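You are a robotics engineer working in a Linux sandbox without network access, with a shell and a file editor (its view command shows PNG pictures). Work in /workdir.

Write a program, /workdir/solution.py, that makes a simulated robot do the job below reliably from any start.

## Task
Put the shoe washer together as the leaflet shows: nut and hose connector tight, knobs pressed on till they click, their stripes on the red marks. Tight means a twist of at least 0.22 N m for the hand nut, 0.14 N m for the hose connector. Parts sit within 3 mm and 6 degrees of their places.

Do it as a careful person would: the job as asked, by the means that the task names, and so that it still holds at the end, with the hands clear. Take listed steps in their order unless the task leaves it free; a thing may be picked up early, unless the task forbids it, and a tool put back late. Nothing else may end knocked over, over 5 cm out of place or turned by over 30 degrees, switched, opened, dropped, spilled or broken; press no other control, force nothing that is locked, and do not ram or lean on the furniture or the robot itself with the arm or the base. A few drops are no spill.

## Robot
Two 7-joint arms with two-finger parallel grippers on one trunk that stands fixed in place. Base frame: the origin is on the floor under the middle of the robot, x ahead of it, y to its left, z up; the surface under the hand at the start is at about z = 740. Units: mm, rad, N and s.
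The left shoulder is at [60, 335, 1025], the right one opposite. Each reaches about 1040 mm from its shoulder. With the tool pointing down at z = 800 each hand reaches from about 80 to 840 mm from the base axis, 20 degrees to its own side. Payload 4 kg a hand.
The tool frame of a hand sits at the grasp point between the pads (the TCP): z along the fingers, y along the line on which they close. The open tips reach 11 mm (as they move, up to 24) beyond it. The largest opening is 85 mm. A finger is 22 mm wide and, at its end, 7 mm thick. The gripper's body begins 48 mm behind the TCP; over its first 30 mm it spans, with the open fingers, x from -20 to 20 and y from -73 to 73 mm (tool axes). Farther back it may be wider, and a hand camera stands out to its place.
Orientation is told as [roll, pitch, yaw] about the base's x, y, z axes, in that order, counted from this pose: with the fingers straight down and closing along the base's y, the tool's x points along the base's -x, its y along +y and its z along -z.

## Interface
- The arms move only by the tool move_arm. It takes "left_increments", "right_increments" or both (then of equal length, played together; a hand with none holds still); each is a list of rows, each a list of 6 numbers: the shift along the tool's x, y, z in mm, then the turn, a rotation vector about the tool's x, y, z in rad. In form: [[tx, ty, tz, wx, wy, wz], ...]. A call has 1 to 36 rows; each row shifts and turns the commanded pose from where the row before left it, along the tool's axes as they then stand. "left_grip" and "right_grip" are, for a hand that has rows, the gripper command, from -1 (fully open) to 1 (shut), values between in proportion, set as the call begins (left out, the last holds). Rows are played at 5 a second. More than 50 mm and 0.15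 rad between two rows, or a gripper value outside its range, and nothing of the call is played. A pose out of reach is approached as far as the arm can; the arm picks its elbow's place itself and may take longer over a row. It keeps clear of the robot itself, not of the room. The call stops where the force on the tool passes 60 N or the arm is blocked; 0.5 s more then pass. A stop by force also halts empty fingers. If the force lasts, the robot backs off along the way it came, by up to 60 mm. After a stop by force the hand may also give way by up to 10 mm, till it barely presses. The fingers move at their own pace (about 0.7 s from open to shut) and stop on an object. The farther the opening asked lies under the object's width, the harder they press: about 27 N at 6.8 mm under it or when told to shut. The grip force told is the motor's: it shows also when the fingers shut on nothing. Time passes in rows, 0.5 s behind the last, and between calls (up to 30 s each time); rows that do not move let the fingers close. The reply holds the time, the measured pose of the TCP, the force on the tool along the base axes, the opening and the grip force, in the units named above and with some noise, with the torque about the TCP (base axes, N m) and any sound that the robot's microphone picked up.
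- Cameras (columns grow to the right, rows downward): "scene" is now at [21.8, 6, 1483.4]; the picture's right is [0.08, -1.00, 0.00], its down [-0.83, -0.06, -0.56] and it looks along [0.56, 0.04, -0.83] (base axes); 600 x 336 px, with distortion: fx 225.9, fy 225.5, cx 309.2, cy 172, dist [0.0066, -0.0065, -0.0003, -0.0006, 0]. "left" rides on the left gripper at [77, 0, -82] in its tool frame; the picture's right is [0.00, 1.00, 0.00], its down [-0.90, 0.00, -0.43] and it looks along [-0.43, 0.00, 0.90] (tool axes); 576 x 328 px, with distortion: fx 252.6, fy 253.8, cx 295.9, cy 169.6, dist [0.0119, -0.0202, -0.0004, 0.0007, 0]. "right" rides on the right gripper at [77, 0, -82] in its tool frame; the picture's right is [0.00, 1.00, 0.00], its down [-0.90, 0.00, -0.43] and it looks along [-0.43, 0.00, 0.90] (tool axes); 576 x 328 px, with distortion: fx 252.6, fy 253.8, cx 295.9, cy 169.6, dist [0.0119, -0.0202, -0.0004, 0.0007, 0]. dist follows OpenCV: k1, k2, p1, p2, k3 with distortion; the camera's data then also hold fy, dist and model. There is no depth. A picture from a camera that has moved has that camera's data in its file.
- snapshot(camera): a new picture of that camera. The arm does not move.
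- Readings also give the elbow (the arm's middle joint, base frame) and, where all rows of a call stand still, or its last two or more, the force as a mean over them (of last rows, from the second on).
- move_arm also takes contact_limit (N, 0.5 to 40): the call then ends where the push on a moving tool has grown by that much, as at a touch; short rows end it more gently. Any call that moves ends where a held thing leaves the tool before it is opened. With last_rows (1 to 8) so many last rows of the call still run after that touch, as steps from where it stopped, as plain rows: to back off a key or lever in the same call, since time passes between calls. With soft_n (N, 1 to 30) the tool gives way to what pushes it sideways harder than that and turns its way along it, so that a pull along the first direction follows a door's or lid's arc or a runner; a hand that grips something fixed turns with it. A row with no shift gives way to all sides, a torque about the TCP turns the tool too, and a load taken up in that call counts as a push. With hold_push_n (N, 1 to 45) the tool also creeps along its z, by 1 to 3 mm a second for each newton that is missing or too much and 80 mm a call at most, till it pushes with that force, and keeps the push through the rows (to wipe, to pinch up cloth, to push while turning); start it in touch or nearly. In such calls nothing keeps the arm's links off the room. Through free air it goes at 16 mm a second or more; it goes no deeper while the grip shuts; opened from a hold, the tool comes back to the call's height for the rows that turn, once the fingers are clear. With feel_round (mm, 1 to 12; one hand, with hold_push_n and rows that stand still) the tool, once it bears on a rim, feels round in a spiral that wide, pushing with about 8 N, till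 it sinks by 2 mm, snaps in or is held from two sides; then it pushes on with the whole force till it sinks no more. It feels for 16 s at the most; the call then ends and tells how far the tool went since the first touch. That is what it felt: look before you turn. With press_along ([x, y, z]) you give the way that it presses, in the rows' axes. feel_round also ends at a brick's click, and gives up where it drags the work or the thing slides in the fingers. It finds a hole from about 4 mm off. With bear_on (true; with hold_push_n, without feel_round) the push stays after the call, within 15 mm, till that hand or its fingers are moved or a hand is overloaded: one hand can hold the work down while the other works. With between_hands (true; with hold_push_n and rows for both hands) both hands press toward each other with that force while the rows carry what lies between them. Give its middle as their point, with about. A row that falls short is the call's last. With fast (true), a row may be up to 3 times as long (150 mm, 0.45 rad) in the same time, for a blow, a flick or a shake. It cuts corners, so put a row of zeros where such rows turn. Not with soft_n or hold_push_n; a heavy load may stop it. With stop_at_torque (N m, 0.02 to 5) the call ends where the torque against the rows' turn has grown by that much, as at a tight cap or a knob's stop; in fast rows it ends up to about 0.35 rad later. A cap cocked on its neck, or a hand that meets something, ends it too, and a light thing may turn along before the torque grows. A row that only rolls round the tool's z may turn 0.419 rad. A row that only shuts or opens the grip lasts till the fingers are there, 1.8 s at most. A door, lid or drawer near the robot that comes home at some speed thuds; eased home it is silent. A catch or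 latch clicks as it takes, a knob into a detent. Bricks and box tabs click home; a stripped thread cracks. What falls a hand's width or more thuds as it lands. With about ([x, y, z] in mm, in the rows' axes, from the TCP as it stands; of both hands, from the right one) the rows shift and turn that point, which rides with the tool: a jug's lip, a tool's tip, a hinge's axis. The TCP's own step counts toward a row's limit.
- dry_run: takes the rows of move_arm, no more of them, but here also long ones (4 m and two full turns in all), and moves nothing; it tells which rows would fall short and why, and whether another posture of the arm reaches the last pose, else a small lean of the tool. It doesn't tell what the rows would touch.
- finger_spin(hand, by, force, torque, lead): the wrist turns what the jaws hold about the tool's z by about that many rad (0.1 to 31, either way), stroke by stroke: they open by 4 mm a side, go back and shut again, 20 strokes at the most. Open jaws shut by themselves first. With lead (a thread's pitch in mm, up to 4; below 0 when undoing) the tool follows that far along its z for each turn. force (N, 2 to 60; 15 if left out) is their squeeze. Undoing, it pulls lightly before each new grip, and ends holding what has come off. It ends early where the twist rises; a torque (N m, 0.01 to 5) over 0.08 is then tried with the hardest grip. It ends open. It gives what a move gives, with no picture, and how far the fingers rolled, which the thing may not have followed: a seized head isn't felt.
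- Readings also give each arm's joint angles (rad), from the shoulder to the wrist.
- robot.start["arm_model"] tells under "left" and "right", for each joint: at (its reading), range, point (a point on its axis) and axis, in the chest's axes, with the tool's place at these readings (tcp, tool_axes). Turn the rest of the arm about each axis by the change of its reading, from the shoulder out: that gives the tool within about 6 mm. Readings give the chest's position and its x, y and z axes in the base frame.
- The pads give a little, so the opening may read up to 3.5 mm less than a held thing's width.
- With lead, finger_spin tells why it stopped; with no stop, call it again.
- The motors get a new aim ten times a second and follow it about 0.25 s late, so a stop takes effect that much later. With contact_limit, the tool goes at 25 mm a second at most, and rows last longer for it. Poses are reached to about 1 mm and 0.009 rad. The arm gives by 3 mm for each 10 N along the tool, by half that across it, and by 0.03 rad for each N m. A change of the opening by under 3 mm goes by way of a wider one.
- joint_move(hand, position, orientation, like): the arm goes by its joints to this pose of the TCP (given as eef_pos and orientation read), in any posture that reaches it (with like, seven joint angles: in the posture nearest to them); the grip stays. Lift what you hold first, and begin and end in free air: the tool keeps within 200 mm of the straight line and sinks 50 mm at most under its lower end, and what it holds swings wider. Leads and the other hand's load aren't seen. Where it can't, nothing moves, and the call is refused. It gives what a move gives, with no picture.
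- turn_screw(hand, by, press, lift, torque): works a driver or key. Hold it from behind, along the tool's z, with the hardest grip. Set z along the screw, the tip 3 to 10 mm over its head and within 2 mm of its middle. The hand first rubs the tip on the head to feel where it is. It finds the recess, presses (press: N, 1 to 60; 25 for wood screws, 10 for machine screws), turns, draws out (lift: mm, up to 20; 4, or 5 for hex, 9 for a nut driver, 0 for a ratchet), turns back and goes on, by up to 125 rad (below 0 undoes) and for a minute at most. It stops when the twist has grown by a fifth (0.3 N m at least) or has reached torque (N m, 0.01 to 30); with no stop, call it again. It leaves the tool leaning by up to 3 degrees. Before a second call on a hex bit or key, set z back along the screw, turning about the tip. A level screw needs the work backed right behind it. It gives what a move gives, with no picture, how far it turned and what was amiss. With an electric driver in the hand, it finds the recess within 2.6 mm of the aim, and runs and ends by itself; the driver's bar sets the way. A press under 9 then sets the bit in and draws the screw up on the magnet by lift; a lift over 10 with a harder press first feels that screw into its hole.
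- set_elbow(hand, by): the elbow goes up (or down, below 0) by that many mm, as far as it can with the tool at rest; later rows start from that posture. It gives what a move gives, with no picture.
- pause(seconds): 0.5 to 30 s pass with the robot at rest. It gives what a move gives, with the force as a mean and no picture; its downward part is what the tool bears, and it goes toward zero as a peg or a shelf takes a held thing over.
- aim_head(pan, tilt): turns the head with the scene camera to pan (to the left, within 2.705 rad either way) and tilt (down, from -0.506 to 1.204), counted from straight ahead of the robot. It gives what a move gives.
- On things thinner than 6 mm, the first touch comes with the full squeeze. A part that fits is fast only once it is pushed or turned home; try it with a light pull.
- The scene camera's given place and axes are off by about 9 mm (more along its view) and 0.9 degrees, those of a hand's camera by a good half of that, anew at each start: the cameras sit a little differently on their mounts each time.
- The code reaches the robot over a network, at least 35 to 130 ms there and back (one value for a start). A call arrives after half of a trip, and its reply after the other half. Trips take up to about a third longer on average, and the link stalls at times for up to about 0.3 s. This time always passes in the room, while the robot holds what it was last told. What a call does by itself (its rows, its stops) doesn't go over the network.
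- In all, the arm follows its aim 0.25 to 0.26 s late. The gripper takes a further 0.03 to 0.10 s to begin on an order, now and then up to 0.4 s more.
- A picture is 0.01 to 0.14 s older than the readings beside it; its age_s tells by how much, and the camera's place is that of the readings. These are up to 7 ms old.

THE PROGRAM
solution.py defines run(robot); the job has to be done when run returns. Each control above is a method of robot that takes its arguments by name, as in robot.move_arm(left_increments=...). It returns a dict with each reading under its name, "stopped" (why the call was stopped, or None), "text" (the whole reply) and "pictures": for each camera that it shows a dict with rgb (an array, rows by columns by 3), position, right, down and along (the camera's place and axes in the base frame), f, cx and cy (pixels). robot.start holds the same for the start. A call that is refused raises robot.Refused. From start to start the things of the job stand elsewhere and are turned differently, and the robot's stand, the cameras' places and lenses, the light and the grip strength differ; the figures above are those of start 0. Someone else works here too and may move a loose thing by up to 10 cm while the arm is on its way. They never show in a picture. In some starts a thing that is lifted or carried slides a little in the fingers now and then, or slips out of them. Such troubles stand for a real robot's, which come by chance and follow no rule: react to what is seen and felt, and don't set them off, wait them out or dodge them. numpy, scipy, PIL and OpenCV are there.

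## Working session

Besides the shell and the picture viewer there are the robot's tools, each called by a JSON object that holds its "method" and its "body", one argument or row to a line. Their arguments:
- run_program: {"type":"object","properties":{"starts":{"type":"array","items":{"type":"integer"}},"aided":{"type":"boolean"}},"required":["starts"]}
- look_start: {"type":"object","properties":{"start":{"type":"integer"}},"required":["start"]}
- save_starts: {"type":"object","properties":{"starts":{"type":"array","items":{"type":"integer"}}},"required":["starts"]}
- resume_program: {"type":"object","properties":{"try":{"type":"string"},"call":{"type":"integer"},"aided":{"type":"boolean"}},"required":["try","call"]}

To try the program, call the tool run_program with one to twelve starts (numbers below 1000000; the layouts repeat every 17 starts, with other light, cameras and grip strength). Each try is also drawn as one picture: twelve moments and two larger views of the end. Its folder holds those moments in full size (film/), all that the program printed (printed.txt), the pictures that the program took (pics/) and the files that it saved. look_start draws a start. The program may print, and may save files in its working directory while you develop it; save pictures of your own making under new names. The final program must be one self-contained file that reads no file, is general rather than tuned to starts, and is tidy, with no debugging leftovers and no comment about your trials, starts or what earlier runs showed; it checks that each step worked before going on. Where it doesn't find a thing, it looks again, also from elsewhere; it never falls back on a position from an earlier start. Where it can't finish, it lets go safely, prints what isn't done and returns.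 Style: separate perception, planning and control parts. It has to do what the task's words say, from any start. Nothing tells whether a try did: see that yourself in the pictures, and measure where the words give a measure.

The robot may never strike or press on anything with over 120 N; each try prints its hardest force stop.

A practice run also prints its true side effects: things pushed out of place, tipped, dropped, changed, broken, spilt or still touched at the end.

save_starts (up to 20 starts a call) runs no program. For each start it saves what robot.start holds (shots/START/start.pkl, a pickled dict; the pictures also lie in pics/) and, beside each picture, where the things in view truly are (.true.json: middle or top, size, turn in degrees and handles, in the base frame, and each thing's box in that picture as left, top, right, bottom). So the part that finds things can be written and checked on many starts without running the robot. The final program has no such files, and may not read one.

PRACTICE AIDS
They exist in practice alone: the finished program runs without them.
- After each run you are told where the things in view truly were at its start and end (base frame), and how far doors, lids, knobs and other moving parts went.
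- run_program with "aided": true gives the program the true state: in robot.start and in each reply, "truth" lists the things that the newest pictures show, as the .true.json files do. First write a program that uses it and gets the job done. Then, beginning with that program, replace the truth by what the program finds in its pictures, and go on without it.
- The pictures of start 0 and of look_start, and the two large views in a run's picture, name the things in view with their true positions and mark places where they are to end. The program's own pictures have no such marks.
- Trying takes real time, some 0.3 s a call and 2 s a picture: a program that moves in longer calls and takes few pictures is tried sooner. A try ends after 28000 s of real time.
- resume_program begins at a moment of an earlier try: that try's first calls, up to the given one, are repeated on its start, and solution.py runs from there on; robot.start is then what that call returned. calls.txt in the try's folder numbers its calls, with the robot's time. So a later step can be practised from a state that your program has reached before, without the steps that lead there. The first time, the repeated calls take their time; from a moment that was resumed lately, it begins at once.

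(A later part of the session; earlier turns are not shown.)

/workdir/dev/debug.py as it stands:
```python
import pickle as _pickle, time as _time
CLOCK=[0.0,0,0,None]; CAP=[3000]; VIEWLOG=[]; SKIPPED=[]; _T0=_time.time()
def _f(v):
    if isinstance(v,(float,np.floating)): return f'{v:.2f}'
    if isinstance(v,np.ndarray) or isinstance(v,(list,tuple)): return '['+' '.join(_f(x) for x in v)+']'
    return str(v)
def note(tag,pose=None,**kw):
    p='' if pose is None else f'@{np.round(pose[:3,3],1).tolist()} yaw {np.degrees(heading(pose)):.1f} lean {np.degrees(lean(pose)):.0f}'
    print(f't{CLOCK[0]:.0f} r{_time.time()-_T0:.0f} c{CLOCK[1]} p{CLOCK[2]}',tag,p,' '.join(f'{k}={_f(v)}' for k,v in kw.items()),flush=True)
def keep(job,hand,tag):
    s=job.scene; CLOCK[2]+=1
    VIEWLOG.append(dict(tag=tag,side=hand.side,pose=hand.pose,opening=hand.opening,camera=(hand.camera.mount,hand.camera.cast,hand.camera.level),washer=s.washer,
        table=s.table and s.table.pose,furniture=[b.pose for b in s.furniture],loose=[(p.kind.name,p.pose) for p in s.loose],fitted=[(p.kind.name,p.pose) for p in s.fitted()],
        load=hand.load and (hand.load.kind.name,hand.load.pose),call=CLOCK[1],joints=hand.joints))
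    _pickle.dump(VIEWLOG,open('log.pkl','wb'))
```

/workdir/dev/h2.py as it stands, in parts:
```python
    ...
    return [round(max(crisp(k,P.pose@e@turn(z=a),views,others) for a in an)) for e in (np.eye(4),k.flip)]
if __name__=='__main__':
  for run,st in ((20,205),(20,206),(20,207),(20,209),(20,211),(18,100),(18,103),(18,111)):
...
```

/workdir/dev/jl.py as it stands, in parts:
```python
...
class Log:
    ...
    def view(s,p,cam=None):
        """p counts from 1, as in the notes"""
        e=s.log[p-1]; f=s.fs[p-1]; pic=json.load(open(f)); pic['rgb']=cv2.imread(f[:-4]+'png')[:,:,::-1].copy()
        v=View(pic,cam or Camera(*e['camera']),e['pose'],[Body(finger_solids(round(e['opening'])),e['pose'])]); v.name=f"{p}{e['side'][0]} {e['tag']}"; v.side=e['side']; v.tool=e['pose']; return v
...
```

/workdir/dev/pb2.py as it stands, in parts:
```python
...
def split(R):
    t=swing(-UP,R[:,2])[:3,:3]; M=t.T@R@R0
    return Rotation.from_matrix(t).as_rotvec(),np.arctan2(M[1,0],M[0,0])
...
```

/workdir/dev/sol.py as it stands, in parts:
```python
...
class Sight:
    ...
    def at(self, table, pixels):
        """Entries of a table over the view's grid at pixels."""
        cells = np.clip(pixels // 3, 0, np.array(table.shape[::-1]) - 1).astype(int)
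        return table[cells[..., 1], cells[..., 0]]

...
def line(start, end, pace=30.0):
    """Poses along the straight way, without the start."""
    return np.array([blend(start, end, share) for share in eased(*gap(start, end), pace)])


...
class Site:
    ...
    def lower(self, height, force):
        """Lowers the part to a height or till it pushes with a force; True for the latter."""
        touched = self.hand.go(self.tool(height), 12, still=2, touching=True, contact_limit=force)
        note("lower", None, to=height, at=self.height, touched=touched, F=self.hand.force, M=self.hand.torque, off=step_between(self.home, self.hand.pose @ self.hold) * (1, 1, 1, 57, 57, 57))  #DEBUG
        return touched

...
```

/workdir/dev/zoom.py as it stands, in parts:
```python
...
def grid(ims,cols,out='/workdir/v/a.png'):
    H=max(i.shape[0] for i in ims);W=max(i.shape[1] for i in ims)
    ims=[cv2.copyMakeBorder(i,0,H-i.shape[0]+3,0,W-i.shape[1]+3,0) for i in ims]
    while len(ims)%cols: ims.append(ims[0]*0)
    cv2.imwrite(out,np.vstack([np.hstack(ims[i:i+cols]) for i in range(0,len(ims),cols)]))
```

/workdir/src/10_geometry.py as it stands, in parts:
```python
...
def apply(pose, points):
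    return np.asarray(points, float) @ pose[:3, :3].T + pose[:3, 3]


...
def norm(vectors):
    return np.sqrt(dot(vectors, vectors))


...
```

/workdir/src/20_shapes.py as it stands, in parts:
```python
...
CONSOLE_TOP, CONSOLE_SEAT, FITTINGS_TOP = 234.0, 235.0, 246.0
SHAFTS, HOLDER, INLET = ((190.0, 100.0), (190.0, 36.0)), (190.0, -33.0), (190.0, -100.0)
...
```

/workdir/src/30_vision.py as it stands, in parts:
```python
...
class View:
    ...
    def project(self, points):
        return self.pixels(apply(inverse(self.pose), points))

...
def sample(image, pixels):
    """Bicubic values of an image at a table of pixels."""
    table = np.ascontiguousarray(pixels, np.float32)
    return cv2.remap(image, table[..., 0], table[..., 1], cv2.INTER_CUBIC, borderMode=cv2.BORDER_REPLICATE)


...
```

```bash
cd /workdir/dev; export OMP_NUM_THREADS=1 OPENBLAS_NUM_THREADS=1; cat ds.py; cat > k2.py <<'EOF'
from jl import *
import sys
def rect(v,W,at,z,half=34,res=0.3,label=''):
    X,Y=np.meshgrid(np.arange(half,-half,-res),np.arange(half,-half,-res),indexing='ij')
    P=apply(W,np.stack([X+at[0],Y+at[1],X*0+z],-1))
    im=np.clip(sample(v.rgb,v.project(P)),0,255)[...,::-1].astype(np.uint8).copy()
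    c=int(half/res); cv2.line(im,(c,0),(c,16),(0,255,0),1); cv2.line(im,(c,2*c-30),(c,2*c),(0,255,0),1)
    d=v.eye-apply(W,(*at,z)); cv2.putText(im,f'{label} {v.name} tilt{np.degrees(np.arccos(d[2]/norm(d))):.0f}',(2,2*c-4),0,.4,(0,0,255)); return im
if __name__=='__main__':
    run=int(sys.argv[1]); ims=[]
    for st in sys.argv[2].split(','):
        L=Log(run,int(st)); W=L.log[-1]['washer']; n=len(L.log)
        for sh in SHAFTS:
            def tilt(p):
                d=L.view(p).eye-apply(W,(*sh,CONSOLE_SEAT)); return -d[2]/norm(d)
            p=min((n-2,n-1,n),key=tilt)
            ims.append(rect(L.view(p),W,sh,CONSOLE_SEAT+17.6,label=st))
    grid(ims,4)
EOF
python3 k2.py 23 216,217,218,219,220,221,222,223
```

```text
from dv import *
import re
def sdir(n): return glob.glob(f'/workdir/runs/01[01]_start{n}')[0]
def survey(n):
    cams={c:Camera() for c in ('left','right','scene')}; log=pickle.load(open(sdir(n)+'/log.pkl','rb')); out=[]
    fs=[f for f in sorted(glob.glob(sdir(n)+'/pics/*.json')) if '/000_' not in f and 'true' not in f]
    for f,(tag,side,pose,opening,told) in zip(fs,log):
        p=json.load(open(f)); p['rgb']=cv2.imread(f[:-4]+'png')[:,:,::-1].copy()
        v=View(p,cams[side],pose,[Body(finger_solids(round(opening)),pose)]); v.name=f'{len(out)}{side[0]}'; v.side=side; v.tag=tag; v.tool=pose; out.append(v)
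    return out,cams
def truth(n):
    T=[]
    for c in ('scene','left','right'):
        for t in json.load(open(f'/workdir/shots/{n}/pics/000_{c}.true.json'))['things']:
            if not any(u['name']==t['name'] and u['centre']==t['centre'] for u in T): T.append(t)
    return T
def washer_truth(n):
    T=[t for t in truth(n) if t['name']=='shoe washer'][0]; a=deg(T['yaw']+90)
    return frame((T['centre'][0]-31.5*np.cos(a),T['centre'][1]-31.5*np.sin(a),740))@turn(z=a)
def show(vs,s=1,cols=3,gain=1.2): grid([overlay(v,[],'all',s,gain) for v in vs],cols)
np.set_printoptions(precision=2,suppress=True,linewidth=200)
def calibrated(n):
    vs,cams=survey(n); W,c=pickle.load(open('/workdir/dev/cal.pkl','rb'))[n]
    for s in SIDES: cams[s].cast,cams[s].mount,cams[s].level=c[s].cast,c[s].mount,c[s].level
    return vs,cams,W
def mosaic(vs,W,z=740,res=1.5,rx=(-330,560),ry=(-750,800),others=()):
    c=W[:3,3]; X,Y=np.meshgrid(np.arange(rx[1],rx[0],-res),np.arange(ry[1],ry[0],-res),indexing='ij'); P=np.stack([X+c[0],Y+c[1],X*0+z],-1)
    best=np.full(X.shape,1e9); im=np.zeros(X.shape+(3,),np.float32)
    for v in vs:
        px=v.project(P); d=norm((P-v.eye)[...,:2]); ok=v.holds(px)&~((px[...,1]>215)&(abs(px[...,0]-296)>85))&(d<best)
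        im[ok]=sample(v.rgb,px)[ok]; best[ok]=d[ok]
    im=np.clip(255*(np.maximum(im[...,::-1],0)/255)**(1/1.3),0,255).astype(np.uint8).copy()
    T=lambda p:(int(round((ry[1]-(p[1]-c[1]))/res)),int(round((rx[1]-(p[0]-c[0]))/res)))
    for x in range(-300,rx[1],100):
        for y in range(-700,ry[1],100): cv2.circle(im,T(c+(x,y,0)),1,(255,0,255),-1)
        cv2.putText(im,str(x),T(c+(x,ry[1],0)),0,.4,(0,255,255))
    for y in range(-700,ry[1],100): cv2.putText(im,str(y),T(c+(rx[0]+5,y+15,0)),0,.4,(0,255,255))
    return im,T
def starts(n,cams):
    st=pickle.load(open(f'/workdir/shots/{n}/start.pkl','rb'))
    class R: start=st
    out=[]
    for s in SIDES:
        h=Hand(R,s); out.append(View(st['pictures'][s],cams[s],h.pose,[Body(finger_solids(85),h.pose)]))
    return out
def evid(v,colours,s=1):
    pal={'white':(255,255,255),'grey':(128,128,128),'black':(255,0,255),'blue':(255,80,0),'green':(0,255,0),'table':(0,70,0),'pale':(255,255,0),'red':(0,0,255),'pink':(160,120,255),'wood':(0,80,160),'orange':(0,140,255),'yellow':(0,255,255),'brass':(0,200,200)}
    im=np.zeros(v.rgb.shape,np.float32)
    for c in colours: e=v.evidence(c)[...,None]; im=im*(1-e)+e*np.array(pal[c])
    return cv2.resize(im.astype(np.uint8),None,fx=s,fy=s)
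NAMES={'spindle spacer':'spacer'}
def truths(n):
    txt=open(sdir(n)+'/printed.txt').read(); T=truth(n); return T
ORDER=((BRUSH,6),(FILTER,2),(RINGS['black'],1),(RINGS['orange'],1),(RINGS['yellow'],1),(DISC,1),(NUT,1),(CUP,1),(CONNECTOR,1),(KNOB,2),(SPACER,2))
KINDS={k.name:k for k,_ in ORDER}
def world(n):
    vs,cams,W=calibrated(n); table,F=pickle.load(open('/workdir/dev/fur.pkl','rb'))[n][2:]
    parts=[Part(KINDS[k],p) for k,p in pickle.load(open('/workdir/dev/parts.pkl','rb')).get(n,[])]
    return vs,W,table,F,parts
def crops(vs,c,bodies,r=110,size=300,maxn=8):
    c=np.array(c,float); out=[]
    for v in sorted(vs,key=lambda v:norm(v.eye-c)):
        p=v.project(c)
        if v.holds(p,-10) and len(out)<maxn:
            h=int(r*253/norm(v.eye-c)); x,y=p.astype(int); out.append(overlay(v,bodies,(x-h,y-h,x+h,y+h),size=size,gain=1.4))
    return out
```

View /workdir/v/a.png

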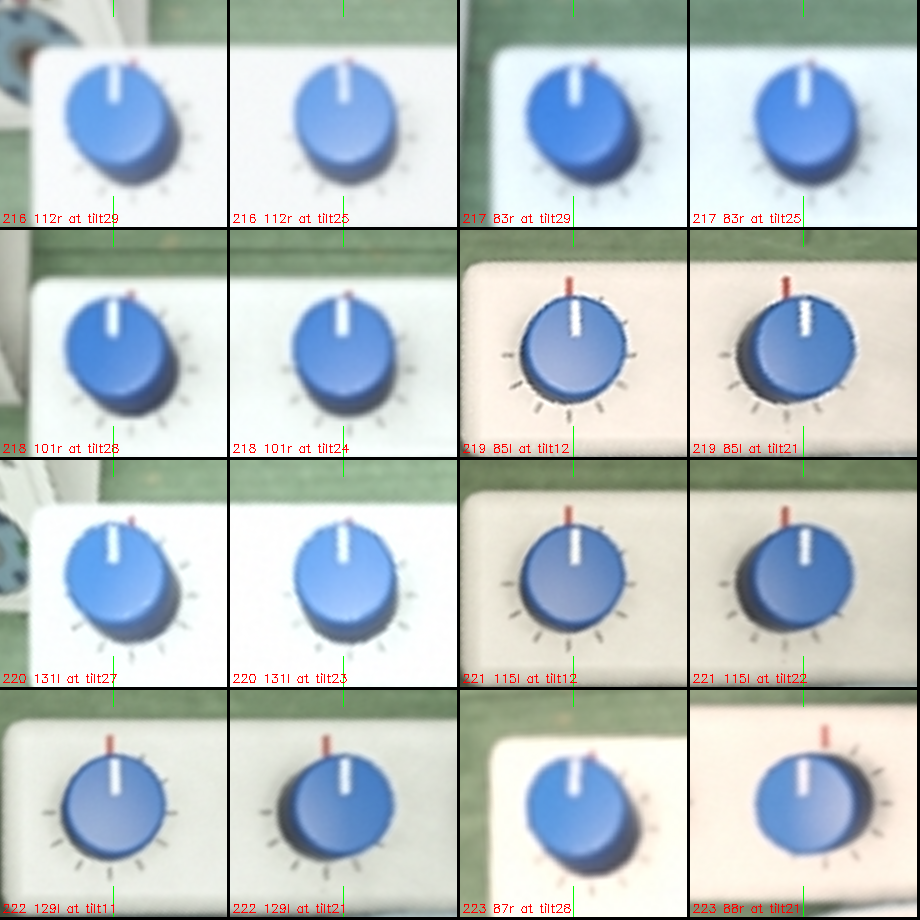

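```bash
cd /workdir; cat src/60_grasps.py; grep -n "KNOB" src/20_shapes.py src/45_scene.py
```

```text
# ======================================================================================
# Planning: grasps and placings
# ======================================================================================

HOVER = 90.0            # the hand takes its last look from this far above a grasp
ABOVE_MOUTH = 16.0      # a part is brought this far above where it goes in
RELEASE = 9.0           # the fingers open by this much to let go
MOST_DROP = 65.0        # the farthest that a part may slide down the spindle by itself
STANDING, LYING, INVERTED = 0.0, np.pi / 2, np.pi       # tilts at which a part can be rested on the table
PARKED_HAND = (block("finger", (-130, 130), (-130, 130), (-30, 500)),)


def hold(pads, spin, tilt, width, bite, cost=0.0):
    """A grip with a point between the pads, `bite` short of their tips: the tool's pose, the width and a cost."""
    return shift(*pads) @ downward(spin, tilt) @ shift(z=bite - finger_tip(width)), width, cost


def end_holds(kind):
    """Grips from above on a part's hub, body or tab, which leave it free to be put in."""
    bite = 8.0 if kind.is_long else 6.0
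    tilts = deg([14, 27, 37, 46, 55, *((66,) if kind.is_long else ())])
    for number, tilt in itertools.product(range(kind.facets), (0, *tilts, *-tilts)):
        spin, width = 2 * np.pi * number / kind.facets, kind.widths[number % len(kind.widths)]
        pads = np.array([*kind.grip_at, kind.tip_floor + bite * np.cos(tilt) + PAD_HALF * abs(np.sin(tilt))])
        across_corners = len(kind.widths) > 1 and abs(wrap(spin, np.pi / 2)) > 0.1
        # A tab that lies on the table can't be gripped as deep as its middle.
        for short in (0, 3, 6, 8.5) if kind.is_long and abs(tilt) > 0.75 else (0,):
            yield hold(pads + apply(turn(z=spin), (short * np.sign(tilt), 0, 0)), spin, tilt, width, bite,
                       short / 12 + across_corners)


def side_holds(kind):
    """Grips across a long part, to lay it elsewhere: from its two edges, its back and its front."""
    back = kind.solids[1].outer.outline[:, 1].max()
    sides = ((2 * back, 3), (40, 12 - back), (2 * back, 3), (22, back - 6))     # width, and how deep the tips go
    for number, tilt, height in itertools.product(range(4), deg([72, 90, 108]), (55, 85, 115)):
        width, depth = sides[number]
        pads = apply(turn(z=number * np.pi / 2), (8 * np.sin(tilt) + PAD_HALF * abs(np.cos(tilt)) - depth, 0, height))
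        yield hold(pads, number * np.pi / 2, tilt, width, 8, abs(height - 85) / 100)
        yield hold(pads, number * np.pi / 2 + np.pi, -tilt, width, 8, abs(height - 85) / 100)


def tumbled_holds(kind):
    """Grips on a small part that has fallen over: from below, from its side, and across its ends."""
    middle = shift(z=kind.height / 2)
    for tool, width, cost in end_holds(kind):
        yield kind.tipped(np.pi) @ tool, width, cost
    for number, tilt in itertools.product(range(kind.facets), deg([-105, -90, -75, 75, 90, 105])):
        yield hold((0, 0, np.mean(kind.solids[0].z)), 2 * np.pi * number / kind.facets, tilt,
                   kind.widths[number % len(kind.widths)], 6, 0.5)
    for spin, tilt in itertools.product((0, np.pi), np.arange(24) * np.pi / 12):
        tool, width, cost = hold((0, 0, 0), spin, tilt, kind.height, 6, 0.5)
        yield middle @ turn(x=np.pi / 2) @ tool, width, cost


@lru_cache
def holds_on(kind):
    """All grips on a part, as tables of the tool's poses in its frame, of widths and of costs."""
    more = side_holds(kind) if kind.is_long else tumbled_holds(kind) if kind.tumbles else ()
    return [np.array(column) for column in zip(*end_holds(kind), *more)]


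def lifted(tools, lifts):
    """Tool poses raised by each of the lifts, as steeply as what is between the fingers lets them."""
    closing = tools[..., :3, 1]
    poses = np.repeat(tools[..., None, :, :], len(lifts), axis=-3)
    poses[..., :3, 3] += unit(UP - closing * closing[..., 2:])[..., None, :] * np.array(lifts, float)[:, None]
    return poses


def slant(tools):
    """Angle between the fingers and straight down."""
    return np.arccos(np.clip(-tools[..., 2, 2], -1, 1))


def pick_costs(arm, bodies, tools, width):
    """The cost of gripping at each tool pose (inf where it can't be done), and the opening to come with."""
    costs, openings = np.full(len(tools), np.inf), np.zeros(len(tools))
    ways = lifted(tools, (0, 12, 25, 42, 64, HOVER))
    strain = arm.strain(ways).max(1)
    able = np.flatnonzero((strain < 0.9) & (slant(tools) < deg(60)))
    able = able[Room(arm, [], width).heights(tools[able]) > 1] if len(able) else able
    for spare, penalty in ((22, 0.0), (11, 0.35)) if len(able) else ():
        room = Room(arm, bodies, width + spare).clearance(ways[able]).min(1)
        cost = np.where(room > 1.5, penalty + ramp(room, 20, 0) + 1.5 * ramp(room, 5, 1.5), np.inf)
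        better = cost < costs[able]
        costs[able[better]], openings[able[better]] = cost[better], width + spare
    return costs + strain + 1.2 * slant(tools) + 2 * abs(tools[:, 2, 1]), openings


def place_costs(arm, bodies, seat, tools, width, slack=0.0):
    """The cost of bringing a part home with each tool pose, and how far above it the hand must let go.

    With a `slack` of 1 the bounds are a little wider, as befits a part that is in the hand already.
    """
    costs, drops = np.full(len(tools), np.inf), np.zeros(len(tools))
    top = max(seat.entry + ABOVE_MOUTH, 50)
    lifts = np.linspace(top, 0, int(top / (9 if seat.way == "slide" else 25)) + 2)
    ways = lifted(tools, lifts)
    if seat.way == "screw":     # the hand needs room for its strokes
        ways = np.concatenate([ways, turned(tools[:, None], -0.45), turned(tools[:, None], 0.45)], axis=1)
    strain = arm.strain(ways).max(1)
    most_slant = deg((60 if seat.way == "rest" else 52) + 4 * slack)
    able = np.flatnonzero((strain < 0.9 + 0.15 * slack) & (slant(tools) < most_slant))
    if len(able):
        room = np.minimum.accumulate(Room(arm, bodies, width + RELEASE).clearance(ways[able]), axis=1)
        if seat.way == "slide":
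            last = np.maximum(np.sum(room > 4, axis=1) - 1, 0)
            room, drops[able] = room[np.arange(len(able)), last], lifts[last]
        else:
            room = room[:, -1]
        most_drop = np.clip(SPINDLE_TOP - 20 - seat.pose[2, 3], 0, MOST_DROP + 5 * slack)
        fits = (room > 1 - slack) & (drops[able] <= most_drop)
        tightness = 2 * ramp(room, ROOMY, 1) if seat.way == "rest" else 0.5 * ramp(room, 12, 1)
        costs[able] = np.where(fits, tightness + drops[able] / 70, np.inf)
    return costs + strain + 1.2 * slant(tools), drops


def tabulate(costs_of, tools, widths):
    """Applies a cost function to a table of tool poses, once for each pose that differs and a width at a time."""
    widths, results = np.broadcast_to(widths, tools.shape[:-2]), np.zeros((2, *tools.shape[:-2]))
    for width in np.unique(widths):
        chosen = tools[widths == width]
        keys = np.rint(100 * chosen).astype(int).reshape(-1, 16)
        _, firsts, copies = np.unique(keys, return_index=True, return_inverse=True, axis=0)
        results[:, widths == width] = np.array(costs_of(chosen[firsts], width))[:, copies.ravel()]
    return results


@dataclass
class Plan:
    """How an arm is to pick a part up so that it can put it in a seat."""
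    cost: float
    arm: Arm
    part: Part
    seat: Seat
    tool: np.ndarray
    width: float
    opening: float

    @property
    def hover(self):
        return lifted(self.tool, [HOVER])[0]


@dataclass
class Placing:
    """How the part in a hand is to go into a seat."""
    cost: float
    seat: Seat
    goal: np.ndarray    # the part's pose in the washer's frame
    drop: float


class Planner:
    """Chooses among arms, grasps and seats for the scene as it is known now."""

    def __init__(self, scene, arms):
        self.scene, self.arms = scene, arms
        self.refused = []   # plans that turned out not to work

    def obstacles(self, arm, *without):
        parked = [Body(PARKED_HAND, frame(other.rest[:3, 3])) for other in self.arms if other is not arm]
        return [*self.scene.bodies(*without), *parked]

    def is_refused(self, arm, tools):
        """Which tool poses are like those of an arm's plans that didn't work."""
        unlike = [norm((tools - plan.tool)[..., :3, 3]) / 40 + norm(norm((tools - plan.tool)[..., :3, :3])) / 0.55
                  for plan in self.refused if plan.arm is arm]
        return np.any(np.less(unlike, 1), axis=0)

    def plans(self, parts, seats, arms=None, near=None):
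        """All workable plans, the cheapest first; `near` is a tool pose to stay close to."""
        found = []
        for arm, part in itertools.product(arms or self.arms, parts):
            holds, widths, costs = holds_on(part.kind)
            bodies, tools = self.obstacles(arm, part), part.pose @ holds
            picks, openings = tabulate(partial(pick_costs, arm, bodies), tools, widths)
            costs = costs + picks + 0.8 * ramp(-arm.sign * part.middle[1], 0, 300)
            if near is not None:
                costs += 0.6 * norm(norm(tools[:, :3, :3] - near[:3, :3])) + norm((tools - near)[:, :3, 3]) / 60
            able = np.flatnonzero(np.isfinite(costs) & ~self.is_refused(arm, tools))
            for seat in seats if len(able) else ():
                homes = self.scene.washer @ seat.goals @ holds[able, None]
                places = tabulate(partial(place_costs, arm, bodies, seat), homes, widths[able, None])[0].min(1)
                found += [Plan(costs[at] + place, arm, part, seat, tools[at], widths[at], openings[at])
                          for at, place in zip(able, places) if np.isfinite(place)]
        return sorted(found, key=lambda plan: plan.cost)

    def direct_plans(self, seats):
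        """Plans for the next part of a step, shared out so that awkward parts get the easy seats."""
        # A small part that has fallen over is stood up first, since it is measured best that way.
        parts = [part for part in self.scene.parts(seats[0].kind) if not part.kind.tumbles or lean(part.pose) < 0.5]
        plans = self.plans(parts, seats)
        costs = np.full((len(parts), len(seats)), 30.0)
        for plan in plans[::-1]:
            costs[parts.index(plan.part), seats.index(plan.seat)] = plan.cost
        pairs = {(parts[row], seats[column]) for row, column in zip(*linear_sum_assignment(costs))}
        return sorted(plans, key=lambda plan: (plan.part, plan.seat) not in pairs)

    def relay_plans(self, seats):
        """Plans to put a part elsewhere on the table, for when no grasp takes it from where it is to a seat.

        It is stood up if that is easy.  Else it is first brought to where it has more room, or laid on its side.
        """
        parts, plans = self.scene.parts(seats[0].kind), []
        for tilt, least, onward in ((STANDING, 0, lambda part: self.plans([part], seats)),
                                    (LYING, 0.2, partial(self._ways_to_tip, STANDING)),
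                                    (INVERTED, 2.5, partial(self._ways_to_tip, LYING))):
            limit = plans[0].cost - 0.5 if plans else np.inf
            if limit > 3.5:
                plans = self._relays([part for part in parts if lean(part.pose) >= least], tilt, onward, limit) + plans
        return plans

    def _ways_to_tip(self, tilt, part):
        return self.plans([part], self._rests(part, tilt, [np.r_[part.middle[:2], TABLE_HEIGHT]]))

    def _relays(self, parts, tilt, plans_from, limit):
        """Plans to rest a part at a tilt where the next step costs less than a limit, the cheapest in all first."""
        found = [plan for part, arm in itertools.product(parts, self.arms)
                 for plan in self.plans([part], self.resting_places(arm, part, tilt), [arm])]
        onward = {}
        for plan in sorted(found, key=lambda plan: plan.cost):
            if plan.seat not in onward and len(onward) < 40 and np.less(list(onward.values()), limit).sum() < 12:
                with self.scene.without(plan.part):
                    plans = plans_from(Part(plan.part.kind, self.scene.washer @ plan.seat.pose))
                onward[plan.seat] = plans[0].cost if plans else np.inf
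        found = [plan for plan in found if onward.get(plan.seat, np.inf) < limit]
        return sorted(found, key=lambda plan: plan.cost + onward[plan.seat])

    def placings(self, arm, load, width, seats, near):
        """The ways to put a held part in one of the seats, the cheapest first."""
        found = []
        for seat in seats:
            tools = self.scene.washer @ seat.goals @ inverse(load.pose)
            costs, drops = place_costs(arm, self.obstacles(arm), seat, tools, width, 1)
            costs += 0.1 * abs(arm.roll(tools) - arm.roll(near))
            found += [Placing(cost, seat, goal, drop) for cost, goal, drop in zip(costs, seat.goals, drops)
                      if np.isfinite(cost)]
        return sorted(found, key=lambda placing: placing.cost)

    def resting_places(self, arm, part, tilt):
        """Free places on the table, as seats, where an arm may rest a part at a tilt; the handiest first."""
        spots = apply(self.scene.table.pose, list(itertools.product(range(-255, 200, 30), range(-495, 496, 30), [0])))
        column = spots[:, None] + np.array([15, 60, 120, 180])[:, None] * UP
        room = np.min([body.distance(column) for body in self.scene.bodies(part)], axis=(0, 2)) - part.kind.patch
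        handy = arm.shoulder[:2] + (470, -30 * arm.sign)
        cramped = np.where(room < 25, np.inf, 2 * ramp(room, 130 if tilt else 90, 25))
        costs = norm(spots[:, :2] - handy) / 250 + cramped
        chosen = []
        for spot in spots[np.argsort(costs)[:np.isfinite(costs).sum()]]:
            if len(chosen) < 6 and all(norm(spot - other) > 75 for other in chosen):
                chosen.append(spot)
        if abs(part.above_table) < 5 and abs(lean(part.pose) - tilt) > 1:
            chosen.append(np.r_[part.middle[:2], TABLE_HEIGHT])
        with self.scene.without(part):
            return self._rests(part, tilt, chosen)

    def _rests(self, part, tilt, spots):
        """Seats at spots on the table for a part at a tilt, in each of the headings that leave room round it."""
        kind, along = part.kind, part.pose[:3, 2]
        level = unit(along * (1, 1, 0) + 1e-3 * part.pose[:3, 1])
        tipped = swing(along, np.sin(tilt) * level + np.cos(tilt) * UP) @ frame(rotation=part.pose[:3, :3])
        attitude = tipped @ shift(z=-kind.height / 2)
        attitude = raised(attitude, -Part(kind, attitude).bounds[0][2])
        seats, bodies = [], self.scene.bodies()
        for spot, angle in itertools.product(spots, np.arange(8) * np.pi / 4):
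            pose = frame(spot) @ turn(z=angle) @ attitude
            balls = apply(pose, kind.spheres[:, :3])
            if all(body.distance(balls).min() > 25 for body in bodies):
                pose = inverse(self.scene.washer) @ pose
                seats.append(Seat(kind, pose, "rest", pose[2, 3] + 40))
        return seats
src/20_shapes.py:134:KNOB = Kind("knob", (cylinder("blue", 15.3, (0, 16.6)), cylinder("bore", 3.6, (-0.05, 0), edges="b"),
src/20_shapes.py:208:            [Seat(KNOB, shift(*at, CONSOLE_SEAT), "click", FITTINGS_TOP) for at in SHAFTS],
src/45_scene.py:6:SEARCH_ORDER = (BRUSH, FILTER, *RINGS.values(), DISC, NUT, CUP, CONNECTOR, KNOB, SPACER)
src/45_scene.py:127:        start = aligned(part, views, bodies) if seat.kind is KNOB else part
```

```bash
cd /workdir; for r in runs/02[03]_* runs/01[68]_*; do n=$(grep -c "" $r/printed.txt); awk '/held knob/{on=1} /seated knob|Trying/{on=0} on' $r/printed.txt | grep -E "lower|HEARD" | sed -E 's/ r[0-9]+ c[0-9]+ p[0-9]+//; s/ M=.*//' | awk -v r=$r '{printf "%s | ", $0} /HEARD/{getline; printf "%s\n", $0}' | sed -E 's/t[0-9]+ lower  //g; s/touched=//g; s/t[0-9]+ HEARD  what=//g; s/F=\[[^ ]+ [^ ]+ ([^]]+)\]/F\1/g' | cut -c1-200 | sed "s|^|${r#runs/} |"; done
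```

```text
020_start205 snap | to=-3 at=-0.29 False F5.66
020_start205 snap | to=-3 at=-1.01 False F4.27
020_start206 snap | to=-3 at=-0.37 False F3.62
020_start206 snap | to=-3 at=0.19 False F5.71
020_start207 to=-3 at=-3.44 False F2.08 | snap | to=-10 at=-6.60 False F4.23
020_start207 snap | to=-3 at=-5.63 False F-0.98
020_start208 snap | to=-3 at=1.47 False F6.22
020_start208 snap | to=-3 at=0.29 False F3.21
020_start209 snap | to=-3 at=0.12 False F4.00
020_start210 snap | to=-3 at=-0.21 False F4.68
020_start210 snap | to=-3 at=0.28 False F2.59
020_start211 snap | to=-3 at=-0.35 False F3.48
020_start211 snap | to=-3 at=-0.11 False F5.11
020_start215 to=-3 at=-1.53 False F2.26 | snap | to=-10 at=-3.09 False F9.29
020_start215 snap | to=-3 at=0.32 False F3.63
023_start216 snap | to=-3 at=-0.17 False F5.05
023_start216 snap | to=-3 at=0.24 False F4.66
023_start217 snap | to=-3 at=0.05 False F4.29
023_start217 snap | to=-3 at=0.46 False F5.90
023_start218 snap | to=-3 at=0.58 False F5.23
023_start218 snap | to=-3 at=0.20 False F3.66
023_start219 snap | to=-3 at=-0.22 False F3.31
023_start219 snap | to=-3 at=-0.10 False F3.21
023_start220 snap | to=-3 at=0.45 False F5.08
023_start220 snap | to=-3 at=0.17 False F3.54
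023_start221 snap | to=-3 at=0.37 False F4.16
023_start221 snap | to=-3 at=-0.07 False F4.24
023_start222 to=-3 at=-2.59 False F0.48 | to=-10 at=-2.79 False F9.59 | to=-10 at=-2.89 False F9.62 | to=-10 at=-2.89 False F9.73 | to=-3 at=-2.69 False F0.90 | to=-10 at=-2.89 False F10.46 | to=-10 at=-2.89 False
023_start222 to=-3 at=0.92 False F5.10 | snap | to=-10 at=-0.12 False F11.41
023_start223 snap | to=-3 at=0.10 False F5.34
023_start223 snap | to=-3 at=-0.31 False F4.71
016_start20 snap | to=-3 at=-0.01 False F3.29
016_start20 snap | to=-3 at=-0.25 False F3.27
016_start21 snap | to=-3 at=-0.36 False F3.38
016_start21 snap | to=-3 at=0.10 False F4.51
016_start22 snap | to=-3 at=0.39 False F3.63
016_start22 snap | to=-3 at=0.20 False F4.58
016_start23 snap | to=-3 at=0.50 False F4.65
016_start23 snap | to=-3 at=-0.13 False F4.25
016_start24 snap | to=-3 at=0.33 False F6.44
016_start24 snap | to=-3 at=0.53 False F5.79
016_start25 snap | to=-3 at=0.67 False F4.16
016_start25 to=-10 at=-0.43 True F0.50 | snap | to=-3 at=0.34 False F4.16
016_start27 snap | to=-3 at=0.42 False F5.09
016_start27 snap | to=-3 at=0.84 False F4.97
016_start29 snap | to=-3 at=0.14 False F4.02
016_start29 snap | to=-3 at=0.00 False F3.96
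016_start31 snap | to=-3 at=0.14 False F4.47
016_start31 snap | to=-3 at=-0.20 False F3.90
018_start100 snap | to=-3 at=0.30 False F4.18
018_start100 snap | to=-3 at=-0.38 False F4.18
018_start101 to=-3 at=-3.02 False F0.33 | snap | to=-10 at=-4.76 False F6.14
018_start101 snap | to=-3 at=0.06 False F2.87
018_start102 snap | to=-3 at=0.11 False F5.56
018_start102 snap | to=-3 at=0.81 False F7.44
018_start103 snap | to=-3 at=0.22 False F4.03
018_start103 snap | to=-3 at=0.32 False F3.94
018_start104 snap | to=-3 at=-0.15 False F3.16
018_start104 snap | to=-3 at=-0.09 False F3.30
018_start111 snap | to=-3 at=-0.40 False F4.45
018_start111 snap | to=-3 at=0.06 False F6.42
018_start113 snap | to=-3 at=-0.37 False F3.21
018_start113 to=-3 at=9.17 True F0.20 | to=-3 at=9.77 True F0.80 | snap | to=-3 at=0.07 False F4.06
018_start115 snap | to=-3 at=0.18 False F3.35
018_start115 snap | to=-3 at=0.29 False F3.83
```

```bash
cd /workdir; ls dev; cat dev/x_tumble.py; cat build.py; grep -n "held knob" -A2 runs/023_start222/printed.txt | cut -c1-100 | head; sed -n '690,712p' runs/023_start222/calls.txt
```

```text
a.pkl
b.pkl
ba.py
c1.py
c2.py
c3.py
c4.py
c5.py
c6.py
c7.py
c8.py
cal.pkl
cal004.npy
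cal005r.npy
col.pkl
col.py
d1.py
d2.py
d3.py
debug.py
ds.py
dv.py
e1.py
e2.py
e3.py
e4.py
ed.py
el.py
f1.py
f2.py
f3.py
f4.py
f5.py
fake.py
fur.pkl
g1.py
g2.py
h1.py
h2.py
h3.py
h4.py
h5.py
h6.py
held.pkl
held2.pkl
jl.py
k1.py
k2.py
lg.sh
log.pkl
m1.py
m2.py
m3.py
m4.py
mounts0.pkl
o1.txt
o2.txt
p1.py
p2.py
p3.py
parts.pkl
pb2.py
probe_base.py
q1.py
q2.py
q3.py
q4.py
q5.py
q6.py
q7.py
q8.py
q9.py
r1.py
s1.py
sb.sh
sheet.py
sol.py
t.py
t1.py
t2.py
t3.py
t4.py
t5.py
test_elbow.py
test_unwind.py
washer.pkl
x_tumble.py
zoom.py
def _tip(job, part, tilts):
    kind, P = part.kind, job.planner
    for tilt in tilts:
        for attempt in range(5):
            if abs(lean(part.pose) - tilt) < 0.5: break
            plans = sorted((p for arm in P.arms for p in P.plans([part], P.resting_places(arm, part, tilt), [arm])), key=lambda p: p.cost)
            if not plans or plans[0].cost > 4:
                plans = P._relays([part], round(lean(part.pose) / LYING) * LYING, partial(P._ways_to_tip, tilt), 4) + plans
            note("HARNESS tip " + kind.name, part.pose, tilt=tilt, plans=len(plans))
            try:
                hand, plan = job.approach(plans)
                view = hand.look(); keep(job, hand, "hover")
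                if not job.scene.confirm(part, view): job.inspect(part); raise Setback("moved")
                hand, plan = job.approach(P.plans([part], [plan.seat], [hand.arm], plan.tool) + [plan])
                P.refused.append(plan)
                job.grasp(hand, plan); hand.rise(70)
                if not job.put_in(hand, [plan.seat]): raise Setback("harness")
                P.refused.clear()
            except Setback as s:
                print("harness setback", s); job.recover()
            if part not in job.scene.loose: part = job.scene.parts(kind)[-1]
            job.inspect(part)
            if part not in job.scene.loose: part = job.scene.parts(kind)[-1]
    if part in job.scene.loose: job.scene.loose.remove(part)
    job.search(part.middle)
def run(robot):
    CAP[0] = 3500
    job = Job(robot); job.get_bearings(); sc = job.scene; Q = np.pi / 2
    x = robot.start["left_eef_pos"][0]
    try:
        if abs(x - 427.4) < 1:
            a, b = sc.parts(KNOB); _tip(job, a, [Q, 2 * Q]); _tip(job, b, [Q]); _tip(job, sc.parts(CUP)[0], [Q]); _tip(job, sc.parts(CONNECTOR)[0], [Q])
            steps = sc.steps[-3:]
        else:
            _tip(job, sc.parts(NUT)[0], [Q, 2 * Q]); _tip(job, sc.parts(CUP)[0], [Q, 2 * Q]); _tip(job, sc.parts(SPACER)[0], [Q])
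            steps = [*sc.steps[:7], sc.steps[-2]]
        note("HARNESS DONE")
        for step in steps: job.fill(step)
    except (Unfinished, Setback, robot.Refused) as reason:
        print(f"Stopping: {reason}.")
    job.withdraw()
    print("\n" * 3 + "." * 1500)
import glob,sys,os
os.chdir('/workdir')
parts=[open(f).read().strip('\n') for f in sorted(glob.glob('src/*.py'))]
code='\n\n\n'.join(parts)+'\n'
debug=open('dev/debug.py').read()
open('dev/sol.py','w').write(code+'\n\n'+debug)
extra=''.join('\n\n'+open(f).read() for f in sys.argv[1:] if f[0]!='-')
if '-f' in sys.argv: open('solution.py','w').write(''.join(l.replace(' as refusal:  #NAME',':') for l in code.splitlines(True) if not l.rstrip().endswith('#DEBUG')))
elif '-n' not in sys.argv: open('solution.py','w').write(code+'\n\n'+debug+extra)
281:t1313 r2126 c706 p94 held knob  slip=[0.07 -0.09 0.11 0.00 0.02 0.33] slant=0.17 drop=0.00 w=32.
282-t1313 r2126 c706 p94 washer  share=0.88 moved=[0.23 -0.13 0.03] doubt=[0.05 0.08 0.03]
283-t1320 r2136 c711 p94 lower  to=-3 at=-2.59 touched=False F=[-0.53 -0.27 0.48] M=[-0.01 0.01 0.01
--
319:t1425 r2524 c794 p95 held knob  slip=[0.86 -0.23 -5.03 0.39 0.47 -1.28] slant=0.29 drop=0.00 w=3
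320-t1425 r2524 c794 p95 washer  share=0.91 moved=[0.40 -0.43 0.04] doubt=[0.06 0.08 0.03]
321-Trying again: the knob didn't go in.
--
338:t1537 r2652 c870 p116 held knob  slip=[0.10 -0.13 0.17 -0.25 0.04 1.01] slant=14.04 drop=0.00 w=
339-t1537 r2652 c870 p116 washer  share=0.96 moved=[0.42 -0.13 0.02] doubt=[0.11 0.13 0.05]
690 1283.2 s dry_run
691 1290.2 s move_arm
692 1290.3 s snapshot
693 1290.8 s dry_run
694 1292.0 s move_arm
695 1293.8 s move_arm
696 1295.0 s move_arm
697 1297.1 s move_arm
698 1298.3 s move_arm
699 1299.3 s move_arm
700 1300.9 s move_arm
701 1301.1 s dry_run
702 1308.9 s move_arm
703 1313.1 s move_arm
704 1313.2 s snapshot
705 1314.5 s move_arm
706 1315.7 s move_arm
707 1316.9 s move_arm
708 1318.2 s move_arm
709 1320.1 s move_arm
710 1321.5 s move_arm
711 1323.0 s move_arm
712 1324.3 s move_arm
```

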